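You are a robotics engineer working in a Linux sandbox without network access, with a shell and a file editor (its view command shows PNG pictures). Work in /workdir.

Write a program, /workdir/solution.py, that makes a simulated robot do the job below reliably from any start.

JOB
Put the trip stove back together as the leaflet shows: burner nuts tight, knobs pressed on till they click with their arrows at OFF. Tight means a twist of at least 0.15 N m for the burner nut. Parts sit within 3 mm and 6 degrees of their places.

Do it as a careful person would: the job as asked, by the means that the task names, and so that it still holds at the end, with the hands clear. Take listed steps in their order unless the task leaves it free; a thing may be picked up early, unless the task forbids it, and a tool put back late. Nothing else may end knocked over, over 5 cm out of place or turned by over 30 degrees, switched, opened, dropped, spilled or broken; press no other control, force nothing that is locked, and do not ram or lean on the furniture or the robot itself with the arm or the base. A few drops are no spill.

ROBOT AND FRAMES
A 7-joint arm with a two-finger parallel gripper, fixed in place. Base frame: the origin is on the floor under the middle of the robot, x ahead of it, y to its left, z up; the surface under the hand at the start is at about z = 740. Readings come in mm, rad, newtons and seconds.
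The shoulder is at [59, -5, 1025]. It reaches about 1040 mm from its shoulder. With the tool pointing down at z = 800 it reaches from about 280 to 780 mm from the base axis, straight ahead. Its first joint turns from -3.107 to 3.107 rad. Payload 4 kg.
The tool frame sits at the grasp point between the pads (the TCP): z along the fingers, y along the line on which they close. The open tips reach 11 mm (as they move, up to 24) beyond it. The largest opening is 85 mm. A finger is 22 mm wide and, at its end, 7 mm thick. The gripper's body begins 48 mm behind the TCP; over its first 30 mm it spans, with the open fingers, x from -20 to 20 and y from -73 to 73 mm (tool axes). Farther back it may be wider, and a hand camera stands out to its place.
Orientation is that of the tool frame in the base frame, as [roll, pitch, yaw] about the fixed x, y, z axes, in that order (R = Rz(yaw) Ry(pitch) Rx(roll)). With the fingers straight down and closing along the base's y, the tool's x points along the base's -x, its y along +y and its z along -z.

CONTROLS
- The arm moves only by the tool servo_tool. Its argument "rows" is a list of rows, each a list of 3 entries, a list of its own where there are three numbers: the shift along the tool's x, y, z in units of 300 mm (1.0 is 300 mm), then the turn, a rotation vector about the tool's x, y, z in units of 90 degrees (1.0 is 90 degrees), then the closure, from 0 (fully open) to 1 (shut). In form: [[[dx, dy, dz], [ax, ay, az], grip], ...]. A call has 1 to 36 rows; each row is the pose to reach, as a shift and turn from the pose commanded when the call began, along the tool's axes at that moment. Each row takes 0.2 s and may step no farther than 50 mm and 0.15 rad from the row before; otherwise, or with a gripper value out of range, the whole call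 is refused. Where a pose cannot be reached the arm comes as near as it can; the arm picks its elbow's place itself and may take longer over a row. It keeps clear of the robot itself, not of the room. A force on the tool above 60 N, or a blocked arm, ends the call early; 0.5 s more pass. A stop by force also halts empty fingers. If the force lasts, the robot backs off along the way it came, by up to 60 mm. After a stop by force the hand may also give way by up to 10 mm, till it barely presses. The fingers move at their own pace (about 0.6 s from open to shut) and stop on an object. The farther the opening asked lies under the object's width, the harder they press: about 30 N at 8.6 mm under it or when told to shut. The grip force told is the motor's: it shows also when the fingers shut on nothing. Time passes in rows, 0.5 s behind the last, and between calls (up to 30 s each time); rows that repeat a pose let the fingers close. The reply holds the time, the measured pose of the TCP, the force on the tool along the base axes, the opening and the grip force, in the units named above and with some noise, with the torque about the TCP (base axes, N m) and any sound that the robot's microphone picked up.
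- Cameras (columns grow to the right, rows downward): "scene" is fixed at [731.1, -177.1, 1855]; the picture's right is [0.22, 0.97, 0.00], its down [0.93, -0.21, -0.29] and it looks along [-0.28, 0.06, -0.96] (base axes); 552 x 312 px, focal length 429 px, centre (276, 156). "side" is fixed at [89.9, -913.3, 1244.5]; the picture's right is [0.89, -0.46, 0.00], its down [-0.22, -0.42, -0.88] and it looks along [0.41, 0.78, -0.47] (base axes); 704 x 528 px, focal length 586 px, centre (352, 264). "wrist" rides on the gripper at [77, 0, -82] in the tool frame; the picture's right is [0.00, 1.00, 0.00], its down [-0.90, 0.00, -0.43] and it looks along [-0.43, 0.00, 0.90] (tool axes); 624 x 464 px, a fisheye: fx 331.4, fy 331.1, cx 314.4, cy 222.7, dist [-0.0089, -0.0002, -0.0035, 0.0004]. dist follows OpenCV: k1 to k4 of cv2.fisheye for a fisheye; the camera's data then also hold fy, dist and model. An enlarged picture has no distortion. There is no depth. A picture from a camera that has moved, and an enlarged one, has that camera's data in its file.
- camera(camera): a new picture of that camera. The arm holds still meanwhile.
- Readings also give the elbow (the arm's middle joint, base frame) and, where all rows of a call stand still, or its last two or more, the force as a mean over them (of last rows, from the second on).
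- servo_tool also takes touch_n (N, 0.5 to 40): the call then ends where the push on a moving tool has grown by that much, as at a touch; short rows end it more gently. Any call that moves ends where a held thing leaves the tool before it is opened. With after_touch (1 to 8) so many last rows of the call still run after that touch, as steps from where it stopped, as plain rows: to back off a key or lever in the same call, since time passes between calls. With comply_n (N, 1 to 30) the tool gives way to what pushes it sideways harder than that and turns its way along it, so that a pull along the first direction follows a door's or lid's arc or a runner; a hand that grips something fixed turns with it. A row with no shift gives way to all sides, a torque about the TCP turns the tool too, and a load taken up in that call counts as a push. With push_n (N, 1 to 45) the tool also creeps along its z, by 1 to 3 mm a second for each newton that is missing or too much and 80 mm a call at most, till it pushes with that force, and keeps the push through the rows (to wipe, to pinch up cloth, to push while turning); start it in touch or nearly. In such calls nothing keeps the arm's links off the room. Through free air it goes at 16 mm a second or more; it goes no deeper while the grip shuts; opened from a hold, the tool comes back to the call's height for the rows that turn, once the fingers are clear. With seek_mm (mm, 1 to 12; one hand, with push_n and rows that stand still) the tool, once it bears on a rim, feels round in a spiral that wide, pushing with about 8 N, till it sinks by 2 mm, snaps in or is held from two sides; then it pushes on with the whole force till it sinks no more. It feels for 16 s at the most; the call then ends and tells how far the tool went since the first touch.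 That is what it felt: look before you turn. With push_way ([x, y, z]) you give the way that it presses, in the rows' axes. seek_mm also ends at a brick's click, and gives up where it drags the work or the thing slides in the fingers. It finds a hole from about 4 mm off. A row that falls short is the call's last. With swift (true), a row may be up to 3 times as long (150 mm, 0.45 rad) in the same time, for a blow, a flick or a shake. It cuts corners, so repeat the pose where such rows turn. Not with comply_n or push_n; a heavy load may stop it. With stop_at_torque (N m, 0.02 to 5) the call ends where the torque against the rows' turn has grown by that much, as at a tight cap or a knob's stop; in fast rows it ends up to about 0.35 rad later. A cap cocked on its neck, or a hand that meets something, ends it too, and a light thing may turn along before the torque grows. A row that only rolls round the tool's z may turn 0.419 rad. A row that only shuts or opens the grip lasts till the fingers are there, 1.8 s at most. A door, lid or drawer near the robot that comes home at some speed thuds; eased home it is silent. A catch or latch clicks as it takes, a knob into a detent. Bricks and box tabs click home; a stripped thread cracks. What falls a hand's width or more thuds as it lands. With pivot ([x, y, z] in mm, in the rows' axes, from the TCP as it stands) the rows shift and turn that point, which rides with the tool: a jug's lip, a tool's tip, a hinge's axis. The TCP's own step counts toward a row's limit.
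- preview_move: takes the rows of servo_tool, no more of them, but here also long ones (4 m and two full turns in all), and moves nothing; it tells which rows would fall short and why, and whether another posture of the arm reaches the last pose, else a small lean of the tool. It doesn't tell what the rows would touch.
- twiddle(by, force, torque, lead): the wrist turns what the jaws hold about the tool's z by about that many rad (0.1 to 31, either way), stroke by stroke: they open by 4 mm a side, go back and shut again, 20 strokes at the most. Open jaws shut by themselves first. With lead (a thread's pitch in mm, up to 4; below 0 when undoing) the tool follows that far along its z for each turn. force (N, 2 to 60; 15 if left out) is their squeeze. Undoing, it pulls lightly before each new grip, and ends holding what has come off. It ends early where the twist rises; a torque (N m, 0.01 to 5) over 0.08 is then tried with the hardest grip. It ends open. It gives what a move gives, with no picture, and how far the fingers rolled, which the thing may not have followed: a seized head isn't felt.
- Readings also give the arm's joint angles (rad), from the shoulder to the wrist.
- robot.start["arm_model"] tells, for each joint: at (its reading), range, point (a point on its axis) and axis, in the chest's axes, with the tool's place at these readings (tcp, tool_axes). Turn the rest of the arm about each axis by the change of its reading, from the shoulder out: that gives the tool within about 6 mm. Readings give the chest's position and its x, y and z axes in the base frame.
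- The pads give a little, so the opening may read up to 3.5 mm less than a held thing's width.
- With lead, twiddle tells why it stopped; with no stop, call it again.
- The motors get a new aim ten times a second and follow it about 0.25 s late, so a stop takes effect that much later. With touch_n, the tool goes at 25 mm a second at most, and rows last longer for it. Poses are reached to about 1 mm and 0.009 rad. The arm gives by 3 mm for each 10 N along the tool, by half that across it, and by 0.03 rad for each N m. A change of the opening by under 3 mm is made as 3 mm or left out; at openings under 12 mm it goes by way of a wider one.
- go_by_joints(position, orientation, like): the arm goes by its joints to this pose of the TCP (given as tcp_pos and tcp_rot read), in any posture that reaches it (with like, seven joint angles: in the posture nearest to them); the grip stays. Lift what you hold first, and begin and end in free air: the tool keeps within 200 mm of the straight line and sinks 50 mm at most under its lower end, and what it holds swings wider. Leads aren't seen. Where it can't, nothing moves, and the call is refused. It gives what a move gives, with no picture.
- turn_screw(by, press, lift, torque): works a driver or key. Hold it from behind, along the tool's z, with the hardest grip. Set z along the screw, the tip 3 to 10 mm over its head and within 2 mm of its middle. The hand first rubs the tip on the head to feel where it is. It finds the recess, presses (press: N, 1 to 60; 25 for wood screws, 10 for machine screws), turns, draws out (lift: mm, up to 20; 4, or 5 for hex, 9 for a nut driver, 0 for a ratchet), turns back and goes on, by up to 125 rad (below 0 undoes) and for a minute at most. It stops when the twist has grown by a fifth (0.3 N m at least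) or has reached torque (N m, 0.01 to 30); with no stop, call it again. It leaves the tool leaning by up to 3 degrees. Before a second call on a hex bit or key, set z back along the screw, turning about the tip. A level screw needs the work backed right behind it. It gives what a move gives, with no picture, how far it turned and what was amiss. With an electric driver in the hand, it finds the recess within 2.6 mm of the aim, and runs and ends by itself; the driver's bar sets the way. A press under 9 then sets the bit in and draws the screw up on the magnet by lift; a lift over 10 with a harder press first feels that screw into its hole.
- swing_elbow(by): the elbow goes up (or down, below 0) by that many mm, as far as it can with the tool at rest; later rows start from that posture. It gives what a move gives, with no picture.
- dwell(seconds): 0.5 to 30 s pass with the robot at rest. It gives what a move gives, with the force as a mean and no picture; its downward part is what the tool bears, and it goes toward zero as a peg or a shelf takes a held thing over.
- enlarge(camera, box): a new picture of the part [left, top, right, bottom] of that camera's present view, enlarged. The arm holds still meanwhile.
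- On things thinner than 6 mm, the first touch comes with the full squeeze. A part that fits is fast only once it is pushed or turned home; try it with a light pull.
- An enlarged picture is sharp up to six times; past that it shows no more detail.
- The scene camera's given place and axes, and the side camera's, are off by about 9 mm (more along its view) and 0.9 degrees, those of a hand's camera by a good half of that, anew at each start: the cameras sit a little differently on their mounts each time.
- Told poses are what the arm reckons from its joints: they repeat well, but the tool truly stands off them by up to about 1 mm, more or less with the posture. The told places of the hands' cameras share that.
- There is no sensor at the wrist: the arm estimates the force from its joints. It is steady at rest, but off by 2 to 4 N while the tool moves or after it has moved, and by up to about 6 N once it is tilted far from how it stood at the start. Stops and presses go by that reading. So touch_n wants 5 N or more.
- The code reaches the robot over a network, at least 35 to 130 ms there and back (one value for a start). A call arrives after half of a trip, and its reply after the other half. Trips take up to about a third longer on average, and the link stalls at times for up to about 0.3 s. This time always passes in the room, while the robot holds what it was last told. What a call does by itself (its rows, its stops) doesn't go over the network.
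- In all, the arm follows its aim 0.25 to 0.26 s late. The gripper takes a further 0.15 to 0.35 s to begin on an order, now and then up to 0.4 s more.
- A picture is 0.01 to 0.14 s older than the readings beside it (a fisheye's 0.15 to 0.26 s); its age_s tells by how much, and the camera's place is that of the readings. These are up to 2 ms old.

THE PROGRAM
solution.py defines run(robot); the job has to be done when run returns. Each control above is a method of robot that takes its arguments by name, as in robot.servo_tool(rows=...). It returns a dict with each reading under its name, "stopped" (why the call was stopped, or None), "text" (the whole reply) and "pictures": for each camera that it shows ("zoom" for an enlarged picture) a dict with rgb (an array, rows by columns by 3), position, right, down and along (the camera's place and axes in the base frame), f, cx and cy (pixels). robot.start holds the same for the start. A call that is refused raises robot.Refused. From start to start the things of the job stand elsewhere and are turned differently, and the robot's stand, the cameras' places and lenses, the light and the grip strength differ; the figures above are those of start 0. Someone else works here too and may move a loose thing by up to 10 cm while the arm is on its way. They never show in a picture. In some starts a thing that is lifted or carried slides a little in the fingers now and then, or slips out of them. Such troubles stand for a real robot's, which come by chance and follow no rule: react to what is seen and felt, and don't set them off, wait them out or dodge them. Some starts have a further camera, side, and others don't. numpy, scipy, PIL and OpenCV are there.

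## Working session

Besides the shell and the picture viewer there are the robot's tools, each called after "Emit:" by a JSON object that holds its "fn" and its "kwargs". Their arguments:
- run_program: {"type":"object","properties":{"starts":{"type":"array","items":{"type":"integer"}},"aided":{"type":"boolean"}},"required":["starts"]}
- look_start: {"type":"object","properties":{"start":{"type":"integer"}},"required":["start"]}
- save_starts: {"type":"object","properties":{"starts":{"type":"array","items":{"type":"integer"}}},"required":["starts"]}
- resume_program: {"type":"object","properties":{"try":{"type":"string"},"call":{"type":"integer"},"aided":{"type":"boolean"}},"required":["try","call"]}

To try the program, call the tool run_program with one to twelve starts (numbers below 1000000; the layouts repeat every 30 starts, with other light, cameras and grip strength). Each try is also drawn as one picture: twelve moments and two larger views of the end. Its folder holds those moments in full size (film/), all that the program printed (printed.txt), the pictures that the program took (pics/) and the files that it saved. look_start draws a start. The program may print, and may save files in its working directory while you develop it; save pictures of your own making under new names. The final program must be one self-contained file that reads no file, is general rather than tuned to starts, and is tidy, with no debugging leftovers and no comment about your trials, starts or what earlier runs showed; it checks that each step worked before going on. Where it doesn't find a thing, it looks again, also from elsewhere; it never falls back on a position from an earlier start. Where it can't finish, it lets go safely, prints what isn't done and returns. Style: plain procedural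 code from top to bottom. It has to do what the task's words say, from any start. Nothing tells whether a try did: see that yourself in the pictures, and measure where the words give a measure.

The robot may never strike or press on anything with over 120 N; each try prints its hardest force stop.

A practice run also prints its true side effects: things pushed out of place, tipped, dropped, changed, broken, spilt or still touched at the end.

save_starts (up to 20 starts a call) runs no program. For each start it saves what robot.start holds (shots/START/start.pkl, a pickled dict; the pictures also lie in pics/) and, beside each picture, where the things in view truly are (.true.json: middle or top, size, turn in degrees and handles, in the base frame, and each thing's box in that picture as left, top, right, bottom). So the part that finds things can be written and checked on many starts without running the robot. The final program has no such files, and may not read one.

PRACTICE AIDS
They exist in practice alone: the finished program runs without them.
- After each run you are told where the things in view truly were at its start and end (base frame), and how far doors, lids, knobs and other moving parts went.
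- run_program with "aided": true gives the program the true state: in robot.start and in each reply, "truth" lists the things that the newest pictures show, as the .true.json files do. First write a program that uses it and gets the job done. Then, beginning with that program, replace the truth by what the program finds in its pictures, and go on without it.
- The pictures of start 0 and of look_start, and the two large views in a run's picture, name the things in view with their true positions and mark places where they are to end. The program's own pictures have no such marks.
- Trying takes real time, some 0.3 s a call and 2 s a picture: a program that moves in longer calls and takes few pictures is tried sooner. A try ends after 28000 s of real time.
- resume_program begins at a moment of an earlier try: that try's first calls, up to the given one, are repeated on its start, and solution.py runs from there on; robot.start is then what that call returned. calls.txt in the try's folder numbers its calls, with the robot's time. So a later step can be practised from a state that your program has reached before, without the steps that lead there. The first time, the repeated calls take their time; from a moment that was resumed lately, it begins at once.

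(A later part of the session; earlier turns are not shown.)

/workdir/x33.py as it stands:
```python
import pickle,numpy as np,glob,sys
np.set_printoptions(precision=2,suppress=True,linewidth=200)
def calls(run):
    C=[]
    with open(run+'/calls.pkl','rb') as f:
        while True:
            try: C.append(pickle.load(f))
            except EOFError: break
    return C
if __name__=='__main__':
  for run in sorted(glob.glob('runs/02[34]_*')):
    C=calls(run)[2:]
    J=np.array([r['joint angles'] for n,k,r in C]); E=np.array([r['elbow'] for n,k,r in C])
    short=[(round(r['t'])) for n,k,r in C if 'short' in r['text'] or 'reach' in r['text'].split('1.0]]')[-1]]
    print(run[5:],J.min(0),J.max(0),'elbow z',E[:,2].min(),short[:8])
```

Emit:
{"fn": "run_program", "kwargs": {"starts": [10,23,24,28,0,1,5,16,26,27,29,13], "aided": true}}

```text
start 10: the program ran to its end; ended at 1249 s after 633 calls; force stops 2, the hardest at 79 N; side effects: none; picture: runs/025_start10/film.png
truly, at the start (base frame, mm): trip stove middle [354.0, 446.0, 792.0], turned -44.0 degrees; drip pan middle [1.0, 508.0, 748.0], turned -43.0 degrees; brass flame ring middle [-136.0, 658.0, 744.0], turned 97.0 degrees; copper simmer ring middle [32.0, 689.0, 744.0], turned -138.0 degrees; copper simmer ring middle [237.0, 740.0, 744.0], turned 27.0 degrees; black burner plate middle [219.0, 282.0, 744.0], turned -155.0 degrees; brass flame ring middle [-27.0, 643.0, 744.0], turned -45.0 degrees; black burner plate middle [287.0, 209.0, 744.0], turned -5.0 degrees; drip pan middle [99.0, 624.0, 748.0], turned -42.0 degrees; iron grate bar middle [454.0, 126.0, 779.0], turned -45.0 degrees; iron grate bar middle [484.0, 96.0, 779.0], turned -45.0 degrees; green windscreen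 middle [616.0, 192.0, 802.0], turned -45.0 degrees; green windscreen middle [583.0, 159.0, 802.0], turned -45.0 degrees; iron grate bar middle [513.0, 67.0, 779.0], turned -45.0 degrees; iron grate bar middle [543.0, 37.0, 779.0], turned -45.0 degrees; green windscreen middle [672.0, 248.0, 802.0], turned -45.0 degrees
truly, at the end (base frame, mm): trip stove middle [354.0, 446.0, 792.0], turned -44.0 degrees; drip pan middle [427.0, 397.0, 803.0], turned -44.0 degrees; brass flame ring middle [290.0, 528.0, 815.0], turned 54.0 degrees; copper simmer ring middle [427.0, 397.0, 823.0], turned -109.0 degrees; copper simmer ring middle [289.0, 527.0, 823.0], turned -4.0 degrees; black burner plate middle [289.0, 528.0, 831.0], turned -163.0 degrees; brass flame ring middle [427.0, 396.0, 815.0], turned -45.0 degrees; black burner plate middle [426.0, 397.0, 831.0], turned -7.0 degrees; drip pan middle [289.0, 528.0, 803.0], turned -42.0 degrees; iron grate bar middle [322.0, 496.0, 826.0], turned -44.0 degrees; iron grate bar middle [394.0, 427.0, 826.0], turned -44.0 degrees; green windscreen middle [616.0, 192.0, 802.0], turned -45.0 degrees; green windscreen middle [587.0, 163.0, 802.0], turned -45.0 degrees; iron grate bar middle [488.0, 205.0, 750.0], turned 131.0 degrees; iron grate bar middle [460.0, 365.0, 826.0], turned -44.0 degrees; green windscreen middle [672.0, 248.0, 802.0], turned -45.0 degrees
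[ 182.6] DROP 7
[ 184.4] LOST copper ring None
[ 209.1] FALLEN copper ring [-286.21  -31.17  -55.05] tilt 1 score 0.89 True 
[ 849.9] DROP 2
[ 851.8] LOST grate bar None
[ 938.1] DROP 7
[ 940.7] LOST grate bar None
[ 944.0] NOT SEATED grate bar
[ 968.4] FALLEN lying bar [247.77 -79.44 -52.12] tilt 9 score 0.63 True 
Stopped: a grate bar could not be mounted.
Not mounted: grate bar

start 23: the program ran to its end; ended at 1195 s after 564 calls; force stops 0; side effects: none; picture: runs/025_start23/film.png
truly, at the start (base frame, mm): trip stove middle [454.0, 397.0, 792.0], turned -45.0 degrees; drip pan middle [93.0, 493.0, 748.0], turned -54.0 degrees; brass flame ring middle [199.0, 815.0, 744.0], turned 83.0 degrees; copper simmer ring middle [126.0, 679.0, 744.0], turned -129.0 degrees; copper simmer ring middle [198.0, 647.0, 744.0], turned 118.0 degrees; black burner plate middle [350.0, 240.0, 744.0], turned -25.0 degrees; brass flame ring middle [20.0, 578.0, 744.0], turned -114.0 degrees; black burner plate middle [424.0, 144.0, 744.0], turned 116.0 degrees; drip pan middle [362.0, 748.0, 748.0], turned -134.0 degrees; iron grate bar middle [560.0, 91.0, 779.0], turned -45.0 degrees; iron grate bar middle [590.0, 61.0, 779.0], turned -45.0 degrees; green windscreen middle [722.0, 157.0, 802.0], turned -45.0 degrees; green windscreen middle [689.0, 124.0, 802.0], turned -45.0 degrees; iron grate bar middle [619.0, 31.0, 779.0], turned -45.0 degrees; iron grate bar middle [649.0, 2.0, 779.0], turned -45.0 degrees; green windscreen middle [778.0, 213.0, 802.0], turned -45.0 degrees
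truly, at the end (base frame, mm): trip stove middle [454.0, 397.0, 792.0], turned -45.0 degrees; drip pan middle [526.0, 346.0, 803.0], turned -55.0 degrees; brass flame ring middle [392.0, 481.0, 815.0], turned 49.0 degrees; copper simmer ring middle [392.0, 480.0, 823.0], turned -130.0 degrees; copper simmer ring middle [525.0, 346.0, 823.0], turned -143.0 degrees; black burner plate middle [525.0, 345.0, 831.0], turned -27.0 degrees; brass flame ring middle [526.0, 346.0, 815.0], turned -115.0 degrees; black burner plate middle [392.0, 480.0, 831.0], turned 113.0 degrees; drip pan middle [392.0, 481.0, 803.0], turned -156.0 degrees; iron grate bar middle [424.0, 448.0, 826.0], turned 135.0 degrees; iron grate bar middle [494.0, 377.0, 826.0], turned -45.0 degrees; green windscreen middle [722.0, 157.0, 802.0], turned -45.0 degrees; green windscreen middle [689.0, 124.0, 802.0], turned -45.0 degrees; iron grate bar middle [557.0, 313.0, 826.0], turned -45.0 degrees; iron grate bar middle [360.0, 512.0, 826.0], turned -45.0 degrees; green windscreen middle [778.0, 213.0, 802.0], turned -45.0 degrees
[ 107.8] NOT SEATED drip pan
[ 189.1] DROP 7
[ 191.1] LOST copper ring None
[ 216.9] FALLEN copper ring [-240.63   -2.14  -55.3 ] tilt 2 score 0.88 True 
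[ 892.7] DROP 4
[ 894.7] LOST grate bar None
[ 926.0] FALLEN lying bar [ 269.71 -117.56  -40.3 ] tilt 10 score 0.79 False 
[ 963.8] FALLEN lying bar [-35.67 -97.88   1.19] tilt 8 score 0.82 False 
[1012.5] FALLEN lying bar [-329.77  -59.14  -55.18] tilt 3 score 0.73 True 
[1031.2] stand 0 0 -0.5 -0.5 [1.1, 3.2, -3.8] None
[1123.0] DROP 4
[1125.0] LOST grate bar None
The stove is put together.

start 24: the program ran to its end; ended at 1234 s after 620 calls; force stops 0; side effects: none; picture: runs/025_start24/film.png
truly, at the start (base frame, mm): trip stove middle [565.0, -11.0, 792.0], turned -92.0 degrees; drip pan middle [381.0, 308.0, 748.0], turned -79.0 degrees; brass flame ring middle [506.0, 279.0, 744.0], turned 3.0 degrees; copper simmer ring middle [700.0, 288.0, 744.0], turned -89.0 degrees; copper simmer ring middle [683.0, 398.0, 744.0], turned -145.0 degrees; black burner plate middle [358.0, 45.0, 744.0], turned -116.0 degrees; brass flame ring middle [578.0, 489.0, 744.0], turned -95.0 degrees; black burner plate middle [372.0, -186.0, 744.0], turned -21.0 degrees; drip pan middle [427.0, 509.0, 748.0], turned 61.0 degrees; iron grate bar middle [410.0, -282.0, 779.0], turned -90.0 degrees; iron grate bar middle [410.0, -324.0, 779.0], turned -90.0 degrees; green windscreen middle [571.0, -350.0, 802.0], turned -90.0 degrees; green windscreen middle [525.0, -350.0, 802.0], turned -90.0 degrees; iron grate bar middle [410.0, -366.0, 779.0], turned -90.0 degrees; iron grate bar middle [410.0, -408.0, 779.0], turned -90.0 degrees; green windscreen middle [651.0, -350.0, 802.0], turned -90.0 degrees
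truly, at the end (base frame, mm): trip stove middle [565.0, -11.0, 792.0], turned -92.0 degrees; drip pan middle [578.0, -99.0, 803.0], turned -28.0 degrees; brass flame ring middle [578.0, -99.0, 815.0], turned -45.0 degrees; copper simmer ring middle [578.0, -99.0, 823.0], turned -50.0 degrees; copper simmer ring middle [583.0, 91.0, 823.0], turned -147.0 degrees; black burner plate middle [577.0, -99.0, 831.0], turned -118.0 degrees; brass flame ring middle [583.0, 91.0, 815.0], turned -96.0 degrees; black burner plate middle [583.0, 91.0, 831.0], turned -46.0 degrees; drip pan middle [583.0, 91.0, 803.0], turned 61.0 degrees; iron grate bar middle [582.0, 46.0, 826.0], turned 88.0 degrees; iron grate bar middle [579.0, -54.0, 826.0], turned -91.0 degrees; green windscreen middle [573.0, -369.0, 802.0], turned -90.0 degrees; green windscreen middle [523.0, -369.0, 802.0], turned -90.0 degrees; iron grate bar middle [577.0, -144.0, 826.0], turned -92.0 degrees; iron grate bar middle [585.0, 136.0, 826.0], turned -91.0 degrees; green windscreen middle [651.0, -350.0, 802.0], turned -90.0 degrees
[ 187.5] DROP 3
[ 189.3] LOST copper ring None
[ 214.4] FALLEN copper ring [-293.41  126.36  -55.19] tilt 0 score 0.93 True 
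[ 266.5] NOT SEATED copper ring
[ 870.3] DROP 6
[ 872.1] LOST grate bar None
[ 901.2] FALLEN lying bar [ 222.47 -116.86  -53.7 ] tilt 1 score 0.82 True 
[ 946.5] FALLEN lying bar [-348.76  -55.8   -54.8 ] tilt 2 score 0.70 True 
[ 967.0] stand 0 0 -0.3 -0.1 [3.1, -0.5, -0.7] None
[1041.4] DROP 8
[1043.2] LOST grate bar None
[1046.4] NOT SEATED grate bar
[1091.2] FALLEN lying bar [267.03 -37.19 -37.08] tilt 12 score 0.79 False 
[1142.2] FALLEN lying bar [-328.7    19.77  -55.04] tilt 2 score 0.71 True 
[1162.0] stand 0 0 -0.3 -0.3 [1.1, -1.5, -0.5] None
The stove is put together.

start 28: the program ran to its end; ended at 1074 s after 495 calls; force stops 0; side effects: none; picture: runs/025_start28/film.png
truly, at the start (base frame, mm): trip stove middle [392.0, 364.0, 792.0], turned -47.0 degrees; drip pan middle [48.0, 501.0, 748.0], turned -47.0 degrees; brass flame ring middle [-47.0, 560.0, 744.0], turned -46.0 degrees; copper simmer ring middle [58.0, 646.0, 744.0], turned -95.0 degrees; copper simmer ring middle [51.0, 774.0, 744.0], turned 111.0 degrees; black burner plate middle [219.0, 265.0, 744.0], turned -51.0 degrees; brass flame ring middle [-112.0, 644.0, 744.0], turned 37.0 degrees; black burner plate middle [343.0, 138.0, 744.0], turned 45.0 degrees; drip pan middle [164.0, 565.0, 748.0], turned -44.0 degrees; iron grate bar middle [489.0, 91.0, 779.0], turned -45.0 degrees; iron grate bar middle [519.0, 61.0, 779.0], turned -45.0 degrees; green windscreen middle [651.0, 156.0, 802.0], turned -45.0 degrees; green windscreen middle [619.0, 124.0, 802.0], turned -45.0 degrees; iron grate bar middle [549.0, 31.0, 779.0], turned -45.0 degrees; iron grate bar middle [578.0, 1.0, 779.0], turned -45.0 degrees; green windscreen middle [708.0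, 213.0, 802.0], turned -45.0 degrees
truly, at the end (base frame, mm): trip stove middle [392.0, 364.0, 792.0], turned -47.0 degrees; drip pan middle [462.0, 310.0, 803.0], turned -10.0 degrees; brass flame ring middle [461.0, 310.0, 815.0], turned -47.0 degrees; copper simmer ring middle [461.0, 311.0, 823.0], turned -96.0 degrees; copper simmer ring middle [332.0, 449.0, 823.0], turned 75.0 degrees; black burner plate middle [461.0, 310.0, 831.0], turned -30.0 degrees; brass flame ring middle [332.0, 449.0, 815.0], turned 36.0 degrees; black burner plate middle [332.0, 450.0, 831.0], turned 43.0 degrees; drip pan middle [332.0, 449.0, 803.0], turned -44.0 degrees; iron grate bar middle [363.0, 417.0, 826.0], turned -47.0 degrees; iron grate bar middle [431.0, 344.0, 826.0], turned -47.0 degrees; green windscreen middle [651.0, 156.0, 802.0], turned -45.0 degrees; green windscreen middle [619.0, 124.0, 802.0], turned -45.0 degrees; iron grate bar middle [493.0, 278.0, 826.0], turned -47.0 degrees; iron grate bar middle [302.0, 482.0, 826.0], turned -47.0 degrees; green windscreen middle [708.0, 213.0, 802.0], turned -45.0 degrees
[ 852.5] DROP 6
[ 854.5] LOST grate bar None
[ 884.1] FALLEN grate bar [ 232.8  -149.01  -51.26] tilt 24 score 0.75 False 
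[ 952.5] NOT SEATED grate bar
[ 973.9] DROP 4
[ 975.9] LOST grate bar None
[1002.9] LOST grate bar None
The stove is put together.

start 0: the program ran to its end; ended at 1130 s after 533 calls; force stops 0; side effects: none; picture: runs/025_start0/film.png
truly, at the start (base frame, mm): trip stove middle [445.0, -108.0, 792.0], turned -91.0 degrees; drip pan middle [270.0, 202.0, 748.0], turned -94.0 degrees; brass flame ring middle [509.0, 430.0, 744.0], turned -61.0 degrees; copper simmer ring middle [329.0, 337.0, 744.0], turned 71.0 degrees; copper simmer ring middle [628.0, 204.0, 744.0], turned -11.0 degrees; black burner plate middle [254.0, -57.0, 744.0], turned -88.0 degrees; brass flame ring middle [289.0, 422.0, 744.0], turned -12.0 degrees; black burner plate middle [256.0, -145.0, 744.0], turned 19.0 degrees; drip pan middle [410.0, 215.0, 748.0], turned -163.0 degrees; iron grate bar middle [310.0, -382.0, 779.0], turned -90.0 degrees; iron grate bar middle [310.0, -424.0, 779.0], turned -90.0 degrees; green windscreen middle [471.0, -450.0, 802.0], turned -90.0 degrees; green windscreen middle [425.0, -450.0, 802.0], turned -90.0 degrees; iron grate bar middle [310.0, -466.0, 779.0], turned -90.0 degrees; iron grate bar middle [310.0, -508.0, 779.0], turned -90.0 degrees; green windscreen middle [551.0, -450.0, 802.0], turned -90.0 degrees
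truly, at the end (base frame, mm): trip stove middle [445.0, -109.0, 792.0], turned -91.0 degrees; drip pan middle [459.0, -196.0, 803.0], turned -94.0 degrees; brass flame ring middle [461.0, -6.0, 815.0], turned -62.0 degrees; copper simmer ring middle [459.0, -195.0, 823.0], turned 70.0 degrees; copper simmer ring middle [461.0, -5.0, 823.0], turned -14.0 degrees; black burner plate middle [459.0, -195.0, 831.0], turned -68.0 degrees; brass flame ring middle [459.0, -196.0, 815.0], turned -14.0 degrees; black burner plate middle [460.0, -5.0, 831.0], turned 17.0 degrees; drip pan middle [462.0, -6.0, 803.0], turned -164.0 degrees; iron grate bar middle [460.0, -51.0, 826.0], turned -90.0 degrees; iron grate bar middle [459.0, -151.0, 826.0], turned -90.0 degrees; green windscreen middle [471.0, -450.0, 802.0], turned -90.0 degrees; green windscreen middle [425.0, -450.0, 802.0], turned -90.0 degrees; iron grate bar middle [458.0, -240.0, 826.0], turned -91.0 degrees; iron grate bar middle [461.0, 39.0, 826.0], turned -91.0 degrees; green windscreen middle [551.0, -450.0, 802.0], turned -90.0 degrees
[ 729.4] DROP 8
[ 731.3] LOST knob None
[ 754.0] FALLEN knob [-167.23   45.93   -0.84] tilt 2 score 0.89 False 
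[ 806.1] FALLEN knob [-271.85   99.06  -54.81] tilt 2 score 0.90 True 
[ 904.4] DROP 2
[ 906.3] LOST grate bar None
[ 936.3] FALLEN grate bar [ 292.01 -131.63  -40.08] tilt 10 score 0.59 False 
[1020.1] DROP 5
[1022.0] LOST grate bar None
[1052.4] FALLEN grate bar [ 359.31 -126.16  -46.27] tilt 9 score 0.80 False 
The stove is put together.

start 1: the program ran to its end; ended at 1808 s after 908 calls; force stops 8, the hardest at 70 N; side effects: none; picture: runs/025_start1/film.png
truly, at the start (base frame, mm): trip stove middle [502.0, -15.0, 792.0], turned -93.0 degrees; drip pan middle [327.0, 287.0, 748.0], turned -95.0 degrees; brass flame ring middle [311.0, 435.0, 744.0], turned 24.0 degrees; copper simmer ring middle [492.0, 436.0, 744.0], turned 48.0 degrees; copper simmer ring middle [386.0, 434.0, 744.0], turned 91.0 degrees; black burner plate middle [287.0, -155.0, 744.0], turned -139.0 degrees; brass flame ring middle [683.0, 276.0, 744.0], turned 133.0 degrees; black burner plate middle [280.0, -23.0, 744.0], turned 61.0 degrees; drip pan middle [468.0, 319.0, 748.0], turned -87.0 degrees; iron grate bar middle [360.0, -282.0, 779.0], turned -90.0 degrees; iron grate bar middle [360.0, -324.0, 779.0], turned -90.0 degrees; green windscreen middle [521.0, -350.0, 802.0], turned -90.0 degrees; green windscreen middle [475.0, -350.0, 802.0], turned -90.0 degrees; iron grate bar middle [360.0, -366.0, 779.0], turned -90.0 degrees; iron grate bar middle [360.0, -408.0, 779.0], turned -90.0 degrees; green windscreen middle [601.0, -350.0, 802.0], turned -90.0 degrees
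truly, at the end (base frame, mm): trip stove middle [502.0, -15.0, 792.0], turned -93.0 degrees; drip pan middle [512.0, -102.0, 803.0], turned -95.0 degrees; brass flame ring middle [512.0, -102.0, 815.0], turned -4.0 degrees; copper simmer ring middle [523.0, 87.0, 823.0], turned 46.0 degrees; copper simmer ring middle [511.0, -102.0, 823.0], turned 91.0 degrees; black burner plate middle [522.0, 87.0, 831.0], turned -141.0 degrees; brass flame ring middle [522.0, 87.0, 815.0], turned 87.0 degrees; black burner plate middle [511.0, -102.0, 831.0], turned 59.0 degrees; drip pan middle [523.0, 88.0, 803.0], turned -87.0 degrees; iron grate bar middle [520.0, 42.0, 826.0], turned 86.0 degrees; iron grate bar middle [515.0, -57.0, 826.0], turned -93.0 degrees; green windscreen middle [521.0, -350.0, 802.0], turned -90.0 degrees; green windscreen middle [481.0, -350.0, 802.0], turned -90.0 degrees; iron grate bar middle [306.0, -216.0, 766.0], turned -104.0 degrees; iron grate bar middle [509.0, -147.0, 826.0], turned -93.0 degrees; green windscreen middle [601.0, -350.0, 802.0], turned -90.0 degrees
[ 128.2] LOST brass ring None
[ 152.4] FALLEN brass ring [-252.93 -140.27  -55.  ] tilt 0 score 0.95 True 
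[ 234.5] DROP 2
[ 236.5] LOST copper ring None
[ 265.5] FALLEN copper ring [-432.61 -142.2   -55.68] tilt 0 score 0.89 True 
[ 943.4] DROP 5
[ 945.4] LOST grate bar None
[ 975.7] FALLEN lying bar [241.64 -93.73 -52.3 ] tilt 9 score 0.69 True 
[1027.7] FALLEN lying bar [-329.91  -59.77  -55.09] tilt 2 score 0.72 True 
[1045.9] stand 0 0 -0.2 -0.3 [1.1, 0.8, 7.2] None
[1124.6] DROP 6
[1127.3] LOST grate bar None
[1130.7] NOT SEATED grate bar
[1178.6] FALLEN lying bar [ 234.52 -186.08  -49.49] tilt 47 score 0.82 False 
[1231.1] FALLEN lying bar [ 234.31 -186.08  -50.26] tilt 48 score 0.82 False 
[1282.1] FALLEN lying bar [ 234.45 -185.91  -50.01] tilt 48 score 0.83 False 
[1321.0] FALLEN lying bar [ 234.54 -185.94  -50.09] tilt 48 score 0.84 False 
[1372.2] FALLEN lying bar [ 234.43 -186.01  -50.  ] tilt 48 score 0.85 False 
[1408.2] FALLEN lying bar [ 234.47 -186.03  -49.92] tilt 48 score 0.84 False 
[1465.9] FALLEN lying bar [ 234.5  -185.92  -50.14] tilt 48 score 0.83 False 
[1503.7] FALLEN lying bar [ 234.45 -185.9   -50.13] tilt 48 score 0.85 False 
[1553.3] FALLEN lying bar [ 234.51 -186.01  -49.63] tilt 47 score 0.85 False 
Stopped: a grate bar could not be mounted.
Not mounted: grate bar

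start 5: the program ran to its end; ended at 1653 s after 820 calls; force stops 0; side effects: none; picture: runs/025_start5/film.png
truly, at the start (base frame, mm): trip stove middle [464.0, -154.0, 792.0], turned -91.0 degrees; drip pan middle [265.0, 156.0, 748.0], turned -95.0 degrees; brass flame ring middle [277.0, 377.0, 744.0], turned 121.0 degrees; copper simmer ring middle [497.0, 253.0, 744.0], turned -166.0 degrees; copper simmer ring middle [602.0, 257.0, 744.0], turned 61.0 degrees; black burner plate middle [278.0, -326.0, 744.0], turned 85.0 degrees; brass flame ring middle [421.0, 288.0, 744.0], turned 78.0 degrees; black burner plate middle [243.0, -156.0, 744.0], turned 96.0 degrees; drip pan middle [392.0, 162.0, 748.0], turned 92.0 degrees; iron grate bar middle [310.0, -432.0, 779.0], turned -90.0 degrees; iron grate bar middle [310.0, -474.0, 779.0], turned -90.0 degrees; green windscreen middle [471.0, -500.0, 802.0], turned -90.0 degrees; green windscreen middle [425.0, -500.0, 802.0], turned -90.0 degrees; iron grate bar middle [310.0, -516.0, 779.0], turned -90.0 degrees; iron grate bar middle [310.0, -558.0, 779.0], turned -90.0 degrees; green windscreen middle [551.0, -500.0, 802.0], turned -90.0 degrees
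truly, at the end (base frame, mm): trip stove middle [464.0, -154.0, 792.0], turned -91.0 degrees; drip pan middle [478.0, -241.0, 803.0], turned -61.0 degrees; brass flame ring middle [477.0, -241.0, 815.0], turned 120.0 degrees; copper simmer ring middle [477.0, -241.0, 823.0], turned 130.0 degrees; copper simmer ring middle [479.0, -51.0, 823.0], turned 60.0 degrees; black burner plate middle [479.0, -52.0, 831.0], turned 60.0 degrees; brass flame ring middle [479.0, -51.0, 815.0], turned 77.0 degrees; black burner plate middle [477.0, -242.0, 831.0], turned 95.0 degrees; drip pan middle [480.0, -52.0, 803.0], turned 92.0 degrees; iron grate bar middle [339.0, -459.0, 753.0], turned -65.0 degrees; iron grate bar middle [479.0, -96.0, 826.0], turned -91.0 degrees; green windscreen middle [473.0, -500.0, 802.0], turned -90.0 degrees; green windscreen middle [431.0, -501.0, 802.0], turned -90.0 degrees; iron grate bar middle [462.0, -286.0, 826.0], turned -90.0 degrees; iron grate bar middle [324.0, -469.0, 761.0], turned -163.0 degrees; green windscreen middle [551.0, -500.0, 802.0], turned -90.0 degrees
[ 192.7] DROP 8
[ 194.7] LOST copper ring None
[ 219.5] FALLEN copper ring [-272.77   26.37  -43.05] tilt 37 score 0.90 False 
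[ 266.1] FALLEN copper ring [-400.16   29.66  -55.1 ] tilt 0 score 0.91 True 
[ 832.3] DROP 5
[ 834.3] LOST knob None
[ 858.5] FALLEN knob [-256.19   38.71  -54.57] tilt 1 score 0.89 True 
[ 966.4] DROP 2
[ 968.4] LOST grate bar None
[1000.2] FALLEN lying bar [ 288.64 -131.52  -46.55] tilt 1 score 0.69 False 
[1034.5] FALLEN lying bar [ 288.57 -131.56  -46.14] tilt 1 score 0.67 False 
[1066.4] FALLEN lying bar [ 288.72 -131.46  -46.48] tilt 1 score 0.68 False 
[1101.2] FALLEN lying bar [ 288.65 -131.43  -46.41] tilt 1 score 0.68 False 
[1132.7] FALLEN lying bar [ 288.6  -131.37  -46.73] tilt 2 score 0.64 False 
[1164.2] FALLEN lying bar [ 288.8  -131.52  -46.55] tilt 1 score 0.64 False 
[1197.0] FALLEN lying bar [ 288.74 -131.6   -46.22] tilt 1 score 0.69 False 
[1231.6] FALLEN lying bar [ 288.63 -131.62  -46.67] tilt 1 score 0.64 False 
[1266.9] FALLEN lying bar [ 288.47 -131.47  -46.75] tilt 1 score 0.64 False 
[1353.8] DROP 8
[1356.5] LOST grate bar None
[1360.0] NOT SEATED grate bar
[1403.1] FALLEN grate bar [ 23.77  30.88 -15.84] tilt 17 score 0.64 False 
Stopped: a grate bar could not be mounted.
Not mounted: grate bar

start 16: the program ran to its end; ended at 1313 s after 603 calls; force stops 0; side effects: none; picture: runs/025_start16/film.png
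truly, at the start (base frame, mm): trip stove middle [507.0, -164.0, 792.0], turned -87.0 degrees; drip pan middle [325.0, 186.0, 748.0], turned -79.0 degrees; brass flame ring middle [599.0, 293.0, 744.0], turned 175.0 degrees; copper simmer ring middle [386.0, 294.0, 744.0], turned 161.0 degrees; copper simmer ring middle [630.0, 163.0, 744.0], turned -4.0 degrees; black burner plate middle [309.0, -263.0, 744.0], turned 71.0 degrees; brass flame ring middle [778.0, 72.0, 744.0], turned -138.0 degrees; black burner plate middle [306.0, -116.0, 744.0], turned 60.0 degrees; drip pan middle [473.0, 158.0, 748.0], turned -100.0 degrees; iron grate bar middle [360.0, -432.0, 779.0], turned -90.0 degrees; iron grate bar middle [360.0, -474.0, 779.0], turned -90.0 degrees; green windscreen middle [521.0, -500.0, 802.0], turned -90.0 degrees; green windscreen middle [475.0, -500.0, 802.0], turned -90.0 degrees; iron grate bar middle [360.0, -516.0, 779.0], turned -90.0 degrees; iron grate bar middle [360.0, -558.0, 779.0], turned -90.0 degrees; green windscreen middle [601.0, -500.0, 802.0], turned -90.0 degrees
truly, at the end (base frame, mm): trip stove middle [507.0, -164.0, 792.0], turned -87.0 degrees; drip pan middle [527.0, -250.0, 803.0], turned -78.0 degrees; brass flame ring middle [526.0, -250.0, 815.0], turned 174.0 degrees; copper simmer ring middle [525.0, -250.0, 823.0], turned 164.0 degrees; copper simmer ring middle [516.0, -60.0, 823.0], turned -28.0 degrees; black burner plate middle [516.0, -60.0, 831.0], turned 68.0 degrees; brass flame ring middle [517.0, -60.0, 815.0], turned -105.0 degrees; black burner plate middle [525.0, -250.0, 831.0], turned 57.0 degrees; drip pan middle [517.0, -60.0, 803.0], turned -100.0 degrees; iron grate bar middle [431.0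, -405.0, 758.0], turned -87.0 degrees; iron grate bar middle [519.0, -105.0, 826.0], turned -87.0 degrees; green windscreen middle [521.0, -500.0, 802.0], turned -90.0 degrees; green windscreen middle [480.0, -532.0, 802.0], turned -90.0 degrees; iron grate bar middle [524.0, -205.0, 826.0], turned -87.0 degrees; iron grate bar middle [528.0, -295.0, 826.0], turned -87.0 degrees; green windscreen middle [601.0, -500.0, 802.0], turned -90.0 degrees
[ 174.5] DROP 6
[ 176.4] LOST copper ring None
[ 199.4] FALLEN copper ring [-363.44  -79.15  -54.99] tilt 1 score 0.93 True 
[ 849.4] DROP 5
[ 851.3] LOST grate bar None
[ 977.0] DROP 7
[ 978.9] LOST grate bar None
[1020.0] FALLEN lying bar [ 387.51 -127.12  -37.71] tilt 6 score 0.71 False 
[1064.8] FALLEN lying bar [-329.52   20.91  -54.35] tilt 0 score 0.74 True 
[1082.1] stand 0 0 -0.2 -0.5 [-1.3, 2.2, -0.1] None
Stopped: a grate bar could not be mounted.
Not mounted: grate bar

start 26: the program ran to its end; ended at 1254 s after 581 calls; force stops 0; side effects: none; picture: runs/025_start26/film.png
truly, at the start (base frame, mm): trip stove middle [512.0, -160.0, 792.0], turned -85.0 degrees; drip pan middle [331.0, 146.0, 748.0], turned 88.0 degrees; brass flame ring middle [440.0, 326.0, 744.0], turned -135.0 degrees; copper simmer ring middle [302.0, 363.0, 744.0], turned -142.0 degrees; copper simmer ring middle [739.0, 259.0, 744.0], turned -29.0 degrees; black burner plate middle [293.0, -343.0, 744.0], turned -52.0 degrees; brass flame ring middle [326.0, 249.0, 744.0], turned -82.0 degrees; black burner plate middle [300.0, -221.0, 744.0], turned 74.0 degrees; drip pan middle [470.0, 203.0, 748.0], turned -101.0 degrees; iron grate bar middle [360.0, -432.0, 779.0], turned -90.0 degrees; iron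 grate bar middle [360.0, -474.0, 779.0], turned -90.0 degrees; green windscreen middle [521.0, -500.0, 802.0], turned -90.0 degrees; green windscreen middle [475.0, -500.0, 802.0], turned -90.0 degrees; iron grate bar middle [360.0, -516.0, 779.0], turned -90.0 degrees; iron grate bar middle [360.0, -558.0, 779.0], turned -90.0 degrees; green windscreen middle [601.0, -500.0, 802.0], turned -90.0 degrees
truly, at the end (base frame, mm): trip stove middle [512.0, -161.0, 792.0], turned -85.0 degrees; drip pan middle [535.0, -246.0, 803.0], turned 88.0 degrees; brass flame ring middle [517.0, -57.0, 815.0], turned -136.0 degrees; copper simmer ring middle [535.0, -246.0, 823.0], turned -143.0 degrees; copper simmer ring middle [517.0, -57.0, 823.0], turned -31.0 degrees; black burner plate middle [517.0, -57.0, 831.0], turned -89.0 degrees; brass flame ring middle [535.0, -246.0, 815.0], turned -83.0 degrees; black burner plate middle [534.0, -246.0, 831.0], turned 71.0 degrees; drip pan middle [518.0, -57.0, 803.0], turned -100.0 degrees; iron grate bar middle [521.0, -102.0, 826.0], turned 95.0 degrees; iron grate bar middle [530.0, -201.0, 826.0], turned -85.0 degrees; green windscreen middle [521.0, -500.0, 802.0], turned -90.0 degrees; green windscreen middle [475.0, -500.0, 802.0], turned -90.0 degrees; iron grate bar middle [539.0, -291.0, 826.0], turned -85.0 degrees; iron grate bar middle [513.0, -12.0, 826.0], turned -85.0 degrees; green windscreen middle [601.0, -500.0, 802.0], turned -90.0 degrees
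[ 110.5] LOST drip pan None
[ 132.9] FALLEN drip pan [-357.24   -7.49  -56.33] tilt 2 score 0.75 True 
[ 226.8] DROP 2
[ 228.9] LOST copper ring None
[ 255.9] FALLEN copper ring [-532.83 -159.72  -55.25] tilt 0 score 0.95 True 
[ 856.7] DROP 2
[ 858.8] LOST knob None
[ 883.9] FALLEN knob [-282.83  118.4   -54.86] tilt 2 score 0.95 True 
[ 993.1] DROP 8
[ 995.2] LOST grate bar None
[1027.7] FALLEN lying bar [ 140.01 -207.95  -54.61] tilt 2 score 0.68 True 
[1074.4] FALLEN lying bar [-329.35  -19.06  -54.55] tilt 2 score 0.69 True 
[1090.7] stand 0 0 -0.2 6.0 [-1.6, -5.6, -0.3] stopped in row 5: the force on the tool 
[1096.2] stand 0 2.5 -0.2 0.0 [-1.5, -3.9, -2.2] None
[1173.5] DROP 4
[1175.5] LOST grate bar None
The stove is put together.

start 27: the program ran to its end; ended at 1732 s after 886 calls; force stops 0; side effects: none; picture: runs/025_start27/film.png
truly, at the start (base frame, mm): trip stove middle [505.0, -11.0, 792.0], turned -89.0 degrees; drip pan middle [326.0, 299.0, 748.0], turned -97.0 degrees; brass flame ring middle [304.0, 494.0, 744.0], turned 68.0 degrees; copper simmer ring middle [567.0, 489.0, 744.0], turned -98.0 degrees; copper simmer ring middle [639.0, 293.0, 744.0], turned 13.0 degrees; black burner plate middle [312.0, -148.0, 744.0], turned 10.0 degrees; brass flame ring middle [400.0, 480.0, 744.0], turned 62.0 degrees; black burner plate middle [291.0, 29.0, 744.0], turned -98.0 degrees; drip pan middle [462.0, 292.0, 748.0], turned 8.0 degrees; iron grate bar middle [360.0, -282.0, 779.0], turned -90.0 degrees; iron grate bar middle [360.0, -324.0, 779.0], turned -90.0 degrees; green windscreen middle [521.0, -350.0, 802.0], turned -90.0 degrees; green windscreen middle [475.0, -350.0, 802.0], turned -90.0 degrees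; iron grate bar middle [360.0, -366.0, 779.0], turned -90.0 degrees; iron grate bar middle [360.0, -408.0, 779.0], turned -90.0 degrees; green windscreen middle [601.0, -350.0, 802.0], turned -90.0 degrees
truly, at the end (base frame, mm): trip stove middle [505.0, -11.0, 792.0], turned -89.0 degrees; drip pan middle [521.0, -98.0, 803.0], turned -97.0 degrees; brass flame ring middle [521.0, -98.0, 815.0], turned 67.0 degrees; copper simmer ring middle [518.0, 92.0, 823.0], turned -104.0 degrees; black burner plate middle [518.0, 92.0, 831.0], turned 8.0 degrees; brass flame ring middle [518.0, 92.0, 815.0], turned 61.0 degrees; black burner plate middle [521.0, -98.0, 831.0], turned -111.0 degrees; drip pan middle [519.0, 92.0, 803.0], turned 8.0 degrees; iron grate bar middle [384.0, -224.0, 771.0], turned -90.0 degrees; iron grate bar middle [519.0, 48.0, 826.0], turned -89.0 degrees; green windscreen middle [521.0, -350.0, 802.0], turned -90.0 degrees; green windscreen middle [481.0, -350.0, 802.0], turned -90.0 degrees; iron grate bar middle [521.0, -52.0, 826.0], turned -89.0 degrees; iron grate bar middle [522.0, -143.0, 826.0], turned 91.0 degrees; green windscreen middle [601.0, -350.0, 802.0], turned -90.0 degrees; green windscreen middle [559.0, -350.0, 802.0], turned -90.0 degrees
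[ 183.1] DROP 2
[ 185.2] LOST copper ring None
[ 210.5] FALLEN copper ring [-293.86  139.99  -55.33] tilt 0 score 0.92 True 
[ 886.3] DROP 5
[ 888.5] LOST grate bar None
[ 917.9] FALLEN grate bar [ 217.66 -123.97  -55.99] tilt 4 score 0.82 True 
[ 949.1] FALLEN grate bar [ 213.97 -123.87  -56.26] tilt 0 score 0.74 True 
[ 988.7] FALLEN grate bar [ 214.45 -124.06  -56.19] tilt 0 score 0.67 True 
[1021.3] FALLEN grate bar [ 217.59 -124.1   -56.15] tilt 3 score 0.82 True 
[1065.3] FALLEN grate bar [ 218.15 -124.11  -55.86] tilt 4 score 0.84 True 
[1096.5] FALLEN grate bar [ 217.14 -124.07  -56.13] tilt 3 score 0.80 True 
[1137.8] FALLEN grate bar [ 218.82 -124.2   -55.63] tilt 5 score 0.74 True 
[1165.7] FALLEN grate bar [ 217.78 -123.94  -55.72] tilt 4 score 0.76 True 
[1209.6] FALLEN grate bar [ 218.68 -124.06  -56.26] tilt 4 score 0.78 True 
[1293.4] DROP 6
[1295.5] LOST grate bar None
[1328.8] FALLEN grate bar [ 220.97 -124.14  -56.12] tilt 6 score 0.83 True 
[1372.1] FALLEN grate bar [ 219.93 -123.98  -55.64] tilt 6 score 0.91 True 
[1423.7] FALLEN lying bar [ 335.56 -119.72  -37.94] tilt 6 score 0.79 False 
[1477.4] FALLEN lying bar [-328.92  -19.28  -54.9 ] tilt 2 score 0.71 True 
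[1498.0] stand 0 0 -0.2 0.4 [-3.2, -0.9, -1.4] None
Stopped: a grate bar could not be mounted.
Not mounted: grate bar

start 29: the program ran to its end; ended at 1273 s after 578 calls; force stops 0; side effects: none; picture: runs/025_start29/film.png
truly, at the start (base frame, mm): trip stove middle [447.0, -114.0, 792.0], turned -91.0 degrees; drip pan middle [258.0, 250.0, 748.0], turned 1.0 degrees; brass flame ring middle [451.0, 445.0, 744.0], turned -164.0 degrees; copper simmer ring middle [664.0, 353.0, 744.0], turned -19.0 degrees; copper simmer ring middle [610.0, 270.0, 744.0], turned -4.0 degrees; black burner plate middle [255.0, -56.0, 744.0], turned -105.0 degrees; brass flame ring middle [300.0, 365.0, 744.0], turned 99.0 degrees; black burner plate middle [259.0, -235.0, 744.0], turned -76.0 degrees; drip pan middle [396.0, 225.0, 748.0], turned -174.0 degrees; iron grate bar middle [310.0, -382.0, 779.0], turned -90.0 degrees; iron grate bar middle [310.0, -424.0, 779.0], turned -90.0 degrees; green windscreen middle [471.0, -450.0, 802.0], turned -90.0 degrees; green windscreen middle [425.0, -450.0, 802.0], turned -90.0 degrees; iron grate bar middle [310.0, -466.0, 779.0], turned -90.0 degrees; iron grate bar middle [310.0, -508.0, 779.0], turned -90.0 degrees; green windscreen middle [551.0, -450.0, 802.0], turned -90.0 degrees
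truly, at the end (base frame, mm): trip stove middle [447.0, -114.0, 792.0], turned -91.0 degrees; drip pan middle [461.0, -201.0, 803.0], turned 1.0 degrees; brass flame ring middle [463.0, -11.0, 815.0], turned -166.0 degrees; copper simmer ring middle [463.0, -11.0, 823.0], turned -20.0 degrees; copper simmer ring middle [461.0, -201.0, 823.0], turned -9.0 degrees; black burner plate middle [460.0, -202.0, 831.0], turned -107.0 degrees; brass flame ring middle [461.0, -201.0, 815.0], turned 98.0 degrees; black burner plate middle [462.0, -11.0, 831.0], turned -82.0 degrees; drip pan middle [464.0, -11.0, 803.0], turned -174.0 degrees; iron grate bar middle [462.0, -56.0, 826.0], turned -91.0 degrees; iron grate bar middle [461.0, -156.0, 826.0], turned -91.0 degrees; green windscreen middle [465.0, -450.0, 802.0], turned -90.0 degrees; green windscreen middle [431.0, -450.0, 802.0], turned -90.0 degrees; iron grate bar middle [424.0, -371.0, 753.0], turned 84.0 degrees; iron grate bar middle [460.0, -246.0, 826.0], turned -91.0 degrees; green windscreen middle [551.0, -450.0, 802.0], turned -90.0 degrees
[ 191.2] DROP 8
[ 193.3] LOST copper ring None
[ 218.6] FALLEN copper ring [-376.59   46.56  -55.12] tilt 0 score 0.93 True 
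[ 315.3] LOST burner plate None
[ 339.2] FALLEN burner plate [ 129.9  -187.83  -55.49] tilt 2 score 0.92 True 
[ 937.7] DROP 4
[ 939.8] LOST grate bar None
[1030.9] DROP 8
[1033.0] LOST grate bar None
[1067.0] FALLEN grate bar [  2.97  27.59 -11.36] tilt 32 score 0.62 False 
[1111.8] FALLEN grate bar [ 21.95  27.5  -14.08] tilt 19 score 0.59 False 
Stopped: no loose grate bar was found.
Not mounted: grate bar

start 13: the program ran to its end; ended at 1298 s after 630 calls; force stops 0; side effects: none; picture: runs/025_start13/film.png
truly, at the start (base frame, mm): trip stove middle [436.0, 32.0, 792.0], turned -92.0 degrees; drip pan middle [248.0, 363.0, 748.0], turned 45.0 degrees; brass flame ring middle [241.0, 489.0, 744.0], turned -161.0 degrees; copper simmer ring middle [468.0, 504.0, 744.0], turned -174.0 degrees; copper simmer ring middle [601.0, 473.0, 744.0], turned -67.0 degrees; black burner plate middle [239.0, 44.0, 744.0], turned -106.0 degrees; brass flame ring middle [339.0, 597.0, 744.0], turned -134.0 degrees; black burner plate middle [245.0, -85.0, 744.0], turned -36.0 degrees; drip pan middle [434.0, 401.0, 748.0], turned 178.0 degrees; iron grate bar middle [310.0, -232.0, 779.0], turned -90.0 degrees; iron grate bar middle [310.0, -274.0, 779.0], turned -90.0 degrees; green windscreen middle [471.0, -300.0, 802.0], turned -90.0 degrees; green windscreen middle [425.0, -300.0, 802.0], turned -90.0 degrees; iron grate bar middle [310.0, -316.0, 779.0], turned -90.0 degrees; iron grate bar middle [310.0, -358.0, 779.0], turned -90.0 degrees; green windscreen middle [551.0, -300.0, 802.0], turned -90.0 degrees
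truly, at the end (base frame, mm): trip stove middle [436.0, 32.0, 792.0], turned -92.0 degrees; drip pan middle [447.0, -56.0, 803.0], turned 44.0 degrees; brass flame ring middle [447.0, -56.0, 815.0], turned -162.0 degrees; copper simmer ring middle [447.0, -56.0, 823.0], turned -171.0 degrees; copper simmer ring middle [454.0, 134.0, 823.0], turned -69.0 degrees; black burner plate middle [447.0, -56.0, 831.0], turned -108.0 degrees; brass flame ring middle [454.0, 134.0, 815.0], turned -137.0 degrees; black burner plate middle [454.0, 134.0, 831.0], turned -37.0 degrees; drip pan middle [454.0, 134.0, 803.0], turned 178.0 degrees; iron grate bar middle [321.0, -188.0, 768.0], turned -92.0 degrees; iron grate bar middle [453.0, 89.0, 826.0], turned -92.0 degrees; green windscreen middle [473.0, -300.0, 802.0], turned -90.0 degrees; green windscreen middle [429.0, -299.0, 802.0], turned -90.0 degrees; iron grate bar middle [450.0, -11.0, 826.0], turned -92.0 degrees; iron grate bar middle [244.0, -190.0, 772.0], turned -99.0 degrees; green windscreen middle [551.0, -300.0, 802.0], turned -90.0 degrees
[ 193.1] DROP 3
[ 195.1] LOST copper ring None
[ 221.8] FALLEN copper ring [-452.62   14.04  -55.43] tilt 1 score 0.92 True 
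[ 884.3] DROP 5
[ 886.4] LOST grate bar None
[ 983.7] LOST grate bar None
[1036.8] DROP 8
[1038.8] LOST grate bar None
[1042.3] NOT SEATED grate bar
Stopped: a grate bar could not be mounted.
Not mounted: grate bar, grate bar
```

```bash
cd /workdir; python3 - <<'E'
import cv2,glob,numpy as np
print(sorted(glob.glob('runs/025_start10/film/*'))[-4:])
E
awk -F'[][]' '$2>935' runs/025_start10/say.txt | cut -c1-170 | grep -v "^ " | head -60
```

```text
['runs/025_start10/film/08_495s.png', 'runs/025_start10/film/09_821s.png', 'runs/025_start10/film/10_1016s.png', 'runs/025_start10/film/11_1249s.png']
[ 938.1] DROP 7
[ 938.1] unsure grate bar 19.2 0.1
[ 939.8] unsure grate bar 19.2 0.0
[ 940.7] LOST grate bar None
[ 944.0] NOT SEATED grate bar
[ 951.7] there grate bar True [ 7.79  1.95 -2.08] 0.16
[ 958.9] search grate bar [ 477.7  262.8 1010.5] {'kind': 'lying bar', 'pose': (array([472.89, 223.54, 739.75]), array([[ 0.75, -0.65, -0.12],
[ 968.4] FALLEN lying bar [247.77 -79.44 -52.12] tilt 9 score 0.63 True 
[ 972.4] caught up True
[ 978.1] caught up False
[ 983.7] caught up False
[ 984.6] search grate bar [500.6 249.1 870.3] None
[ 990.0] caught up False
[ 995.9] caught up False
[ 996.8] search grate bar [507.05 158.   808.85] None
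[1006.3] search grate bar [513.5   66.9  747.39] None
[1015.8] caught up False
[1021.4] caught up False
[1022.3] search grate bar [348.16 451.19 794.39] None
[1030.2] caught up False
[1037.4] grasp grate bar short -0.4  lean -0.00 open 26 
[1038.7] shut 10.0 27.7 [-1.4, 0.4, 0.2]
[1045.8] caught up False
[1046.8] end grate bar [ 0.1   0.26 -0.  ] 1.00
[1053.0] settled [ 0.36  0.67 20.03] [ 0.44 -0.   -0.02]
[1054.8] insert grate bar (0, 0) gap 0.0 [0.02 0.28] [-0.8, 0.2, 6.7] 9.5 
[1058.8] there grate bar False [-0.09  0.39  0.  ] 1.00
[1061.7] caught up False
[1074.7] caught up False
[1080.5] caught up False
[1093.0] caught up False
[1102.8] grasp grate bar short 26.2 stopped in row 3: th lean -0.00 open 19 
[1102.8] shut 19.2 0.1 [-1.8, -1.1, -0.4]
[1102.8] unsure grate bar 19.2 0.1
[1110.6] grasp grate bar short 23.4 stopped in row 5: th lean -0.00 open 26 
[1110.6] shut 26.0 0.0 [-0.8, 0.9, -0.1]
[1110.6] unsure grate bar 26.0 0.0
[1118.0] grasp grate bar short -0.8  lean -0.00 open 26 
[1119.3] shut 0.0 21.9 [0.8, 0.1, -0.5]
[1119.3] unsure grate bar 0.0 21.9
[1128.6] grasp grate bar short -0.8  lean -0.04 open 26 
[1129.9] shut 0.0 22.9 [-1.6, 0.7, -1.0]
[1129.9] unsure grate bar 0.0 22.9
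[1138.8] grasp grate bar short -0.6  lean -0.00 open 26 
[1140.0] shut 0.0 22.4 [-0.1, 1.3, 1.2]
[1140.0] unsure grate bar 0.0 22.4
[1154.9] grasp grate bar short 25.0 stopped in row 4: th lean 0.20 open 26 
[1154.9] shut 26.0 0.0 [-2.1, 0.3, 1.7]
[1154.9] unsure grate bar 26.0 0.0
[1164.1] grasp grate bar short 25.8 stopped in row 4: th lean -0.00 open 19 
[1164.1] shut 18.8 0.0 [-0.5, 1.0, 0.7]
[1164.1] unsure grate bar 18.8 0.0
[1171.4] caught up True
[1179.9] grasp grate bar short 0.3  lean -0.12 open 19 
[1181.0] shut 0.0 22.9 [0.7, 1.7, 0.1]
[1181.0] unsure grate bar 0.0 22.9
[1197.1] grasp grate bar short -0.4  lean -0.12 open 22 
[1198.2] shut 0.0 22.5 [0.1, -0.9, -0.1]
[1198.2] unsure grate bar 0.0 22.5
[1212.7] grasp grate bar short 22.8 stopped in row 4: th lean 0.16 open 19 
```

```bash
cd /workdir && cat > x36.py <<'E'
from x33 import *
import sys
C=calls('runs/'+sys.argv[1]); a,b=map(float,sys.argv[2:4])
for i,(n,k,r) in enumerate(C):
    if a<r['t']<b and n not in('camera','enlarge'): print(i,r['t'],n[:5],len(k.get('rows',[])),np.array(r['tcp_pos']).round(),np.array(r['tcp_rot']),np.array(r['joint angles']),r['grip_width'],(r['stopped'] or '')[8:70],r.get('out of reach, approached as far as the arm can',''))
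E
python3 x36.py 025_start10 960 1000; python3 - <<'E'
from x33 import *
for run in sorted(glob.glob('runs/025_*')):
    C=calls(run)
    print(run[9:],[(round(r['t']),r['stopped'].split('at ')[-1][:4]) for n,k,r in C if r['stopped'] and 'limit' in r['stopped']],[(round(r['t'])) for n,k,r in C if 'out of reach' in r['text']])
E
grep posture runs/025_*/say.txt | cut -c1-120; grep -c "caught up" runs/025_*/say.txt
```

```text
309 964.4 servo 10 [382. 270. 868.] [-3.14 -0.23  0.5 ] [ 0.59  0.39 -0.18  2.08  0.28  0.47 -0.48] 85.2  
310 966.3 servo 6 [401. 186. 855.] [ 3.14 -0.43  0.51] [ 0.51  0.32  0.01  2.4   0.43 -0.01 -0.42] 85.2  
311 968.4 servo 6 [461. 126. 868.] [ 3.14 -0.23  0.51] [-0.07  0.42 -0.43  2.08  0.3   0.46 -0.07] 85.2  
312 972.4 servo 10 [495. 244. 832.] [ 3.08 -0.09  0.74] [ 0.29  0.68 -0.37  1.72  0.42  0.73 -0.15] 25.2  
313 973.3 servo 2 [497. 246. 832.] [ 3.07 -0.09  0.74] [ 0.31  0.67 -0.36  1.72  0.42  0.72 -0.16] 24.5 in row 2: the force on the tool passed its limit at 78 N (the  
314 974.4 servo 2 [499. 250. 832.] [ 3.06 -0.12  0.74] [ 0.33  0.66 -0.34  1.74  0.43  0.68 -0.17] 24.5 in row 2: the force on the tool passed its limit at 79 N (the  
315 975.3 servo 1 [501. 249. 870.] [ 3.09 -0.11  0.73] [ 0.27  0.61 -0.4   1.68  0.37  0.8  -0.1 ] 24.5  
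316 978.1 servo 11 [404. 310. 965.] [-3.12 -0.22  0.51] [ 0.43  0.34 -0.43  1.79  0.24  0.84 -0.45] 84.8  
317 979.0 servo 2 [401. 311. 963.] [-3.12 -0.22  0.51] [ 0.44  0.34 -0.42  1.8   0.25  0.83 -0.46] 84.8  
318 981.4 servo 8 [406. 196. 936.] [-3.12 -0.52  0.5 ] [ 0.04  0.12 -0.49  2.33  0.19  0.19 -0.18] 84.8  
319 983.7 servo 8 [503. 131. 958.] [-3.12 -0.22  0.51] [-0.13  0.36 -0.49  1.8   0.14  0.82  0.12] 84.8  
320 984.6 servo 2 [502. 131. 964.] [-3.12 -0.22  0.51] [-0.14  0.35 -0.49  1.79  0.13  0.83  0.12] 84.8  
321 990.0 servo 9 [419. 237. 966.] [-3.12 -0.21  0.34] [ 0.24  0.27 -0.45  1.88  0.23  0.82 -0.47] 84.8  
322 991.0 servo 2 [419. 238. 964.] [-3.12 -0.21  0.34] [ 0.25  0.27 -0.45  1.88  0.24  0.81 -0.48] 84.8  
323 993.6 servo 8 [404. 123. 938.] [-3.12 -0.51  0.33] [-0.07  0.04 -0.39  2.4  -0.08  0.2   0.09] 84.8  
324 995.9 servo 8 [489.  42. 960.] [-3.12 -0.21  0.34] [-0.23  0.28 -0.33  1.88  0.02  0.8   0.25] 84.8  
325 996.8 servo 2 [488.  43. 963.] [-3.12 -0.21  0.34] [-0.23  0.27 -0.33  1.88  0.02  0.81  0.25] 84.8  
start0 [] []
start1 [(1242, '69 N'), (1290, '70 N'), (1331, '60 N'), (1378, '60 N'), (1422, '62 N'), (1473, '60 N'), (1514, '69 N'), (1561, '69 N')] []
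start10 [(973, '78 N'), (974, '79 N')] []
start13 [] []
start16 [] [1247, 1260, 1275, 1288, 1302]
start23 [] []
start24 [] []
start26 [] []
start27 [] []
start28 [] []
start29 [] []
start5 [] []
runs/025_start1/say.txt:[1201.4] posture [0.183, -0.108, 1.44, 2.197, 0.028, 0.747, 0.351]
runs/025_start1/say.txt:[1252.2] posture [0.014, -0.077, 1.274, 2.211, -0.035, 0.754, 0.431]
runs/025_start1/say.txt:[1342.8] posture [0.202, -0.171, 1.368, 2.21, 0.133, 0.761, 0.236]
runs/025_start1/say.txt:[1436.6] posture [0.061, -0.044, 1.368, 2.192, -0.077, 0.757, 0.468]
runs/025_start1/say.txt:[1524.4] posture [0.14, -0.143, 1.337, 2.218, 0.084, 0.745, 0.3]
runs/025_start13/say.txt:[1061.0] posture [0.944, 0.202, 1.48, 2.136, -0.225, 0.768, -0.035]
runs/025_start13/say.txt:[1087.0] posture [0.829, -0.342, 1.906, 2.028, 0.391, 0.803, -0.072]
runs/025_start27/say.txt:[ 961.2] posture [0.262, 0.822, 1.41, 1.988, -0.904, 1.175, -1.623]
runs/025_start27/say.txt:[1047.5] posture [0.845, -0.297, 1.607, 2.142, 0.361, 0.785, -0.033]
runs/025_start27/say.txt:[1119.7] posture [0.876, -0.222, 1.723, 2.135, 0.216, 0.763, 0.138]
runs/025_start27/say.txt:[1191.7] posture [0.878, -0.257, 1.682, 2.129, 0.288, 0.78, 0.049]
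runs/025_start27/say.txt:[1394.8] posture [0.855, -0.265, 1.646, 2.136, 0.312, 0.777, 0.016]
runs/025_start29/say.txt:[1134.3] posture [1.381, -0.478, 1.74, 2.009, 0.606, 0.883, -0.295]
runs/025_start5/say.txt:[1365.4] posture [0.719, 0.229, 1.562, 2.276, 2.337, -0.45, -2.297]
runs/025_start0/say.txt:2
runs/025_start1/say.txt:11
runs/025_start10/say.txt:16
runs/025_start13/say.txt:8
runs/025_start16/say.txt:5
runs/025_start23/say.txt:2
runs/025_start24/say.txt:3
runs/025_start26/say.txt:4
runs/025_start27/say.txt:2
runs/025_start28/say.txt:2
runs/025_start29/say.txt:2
runs/025_start5/say.txt:4
```

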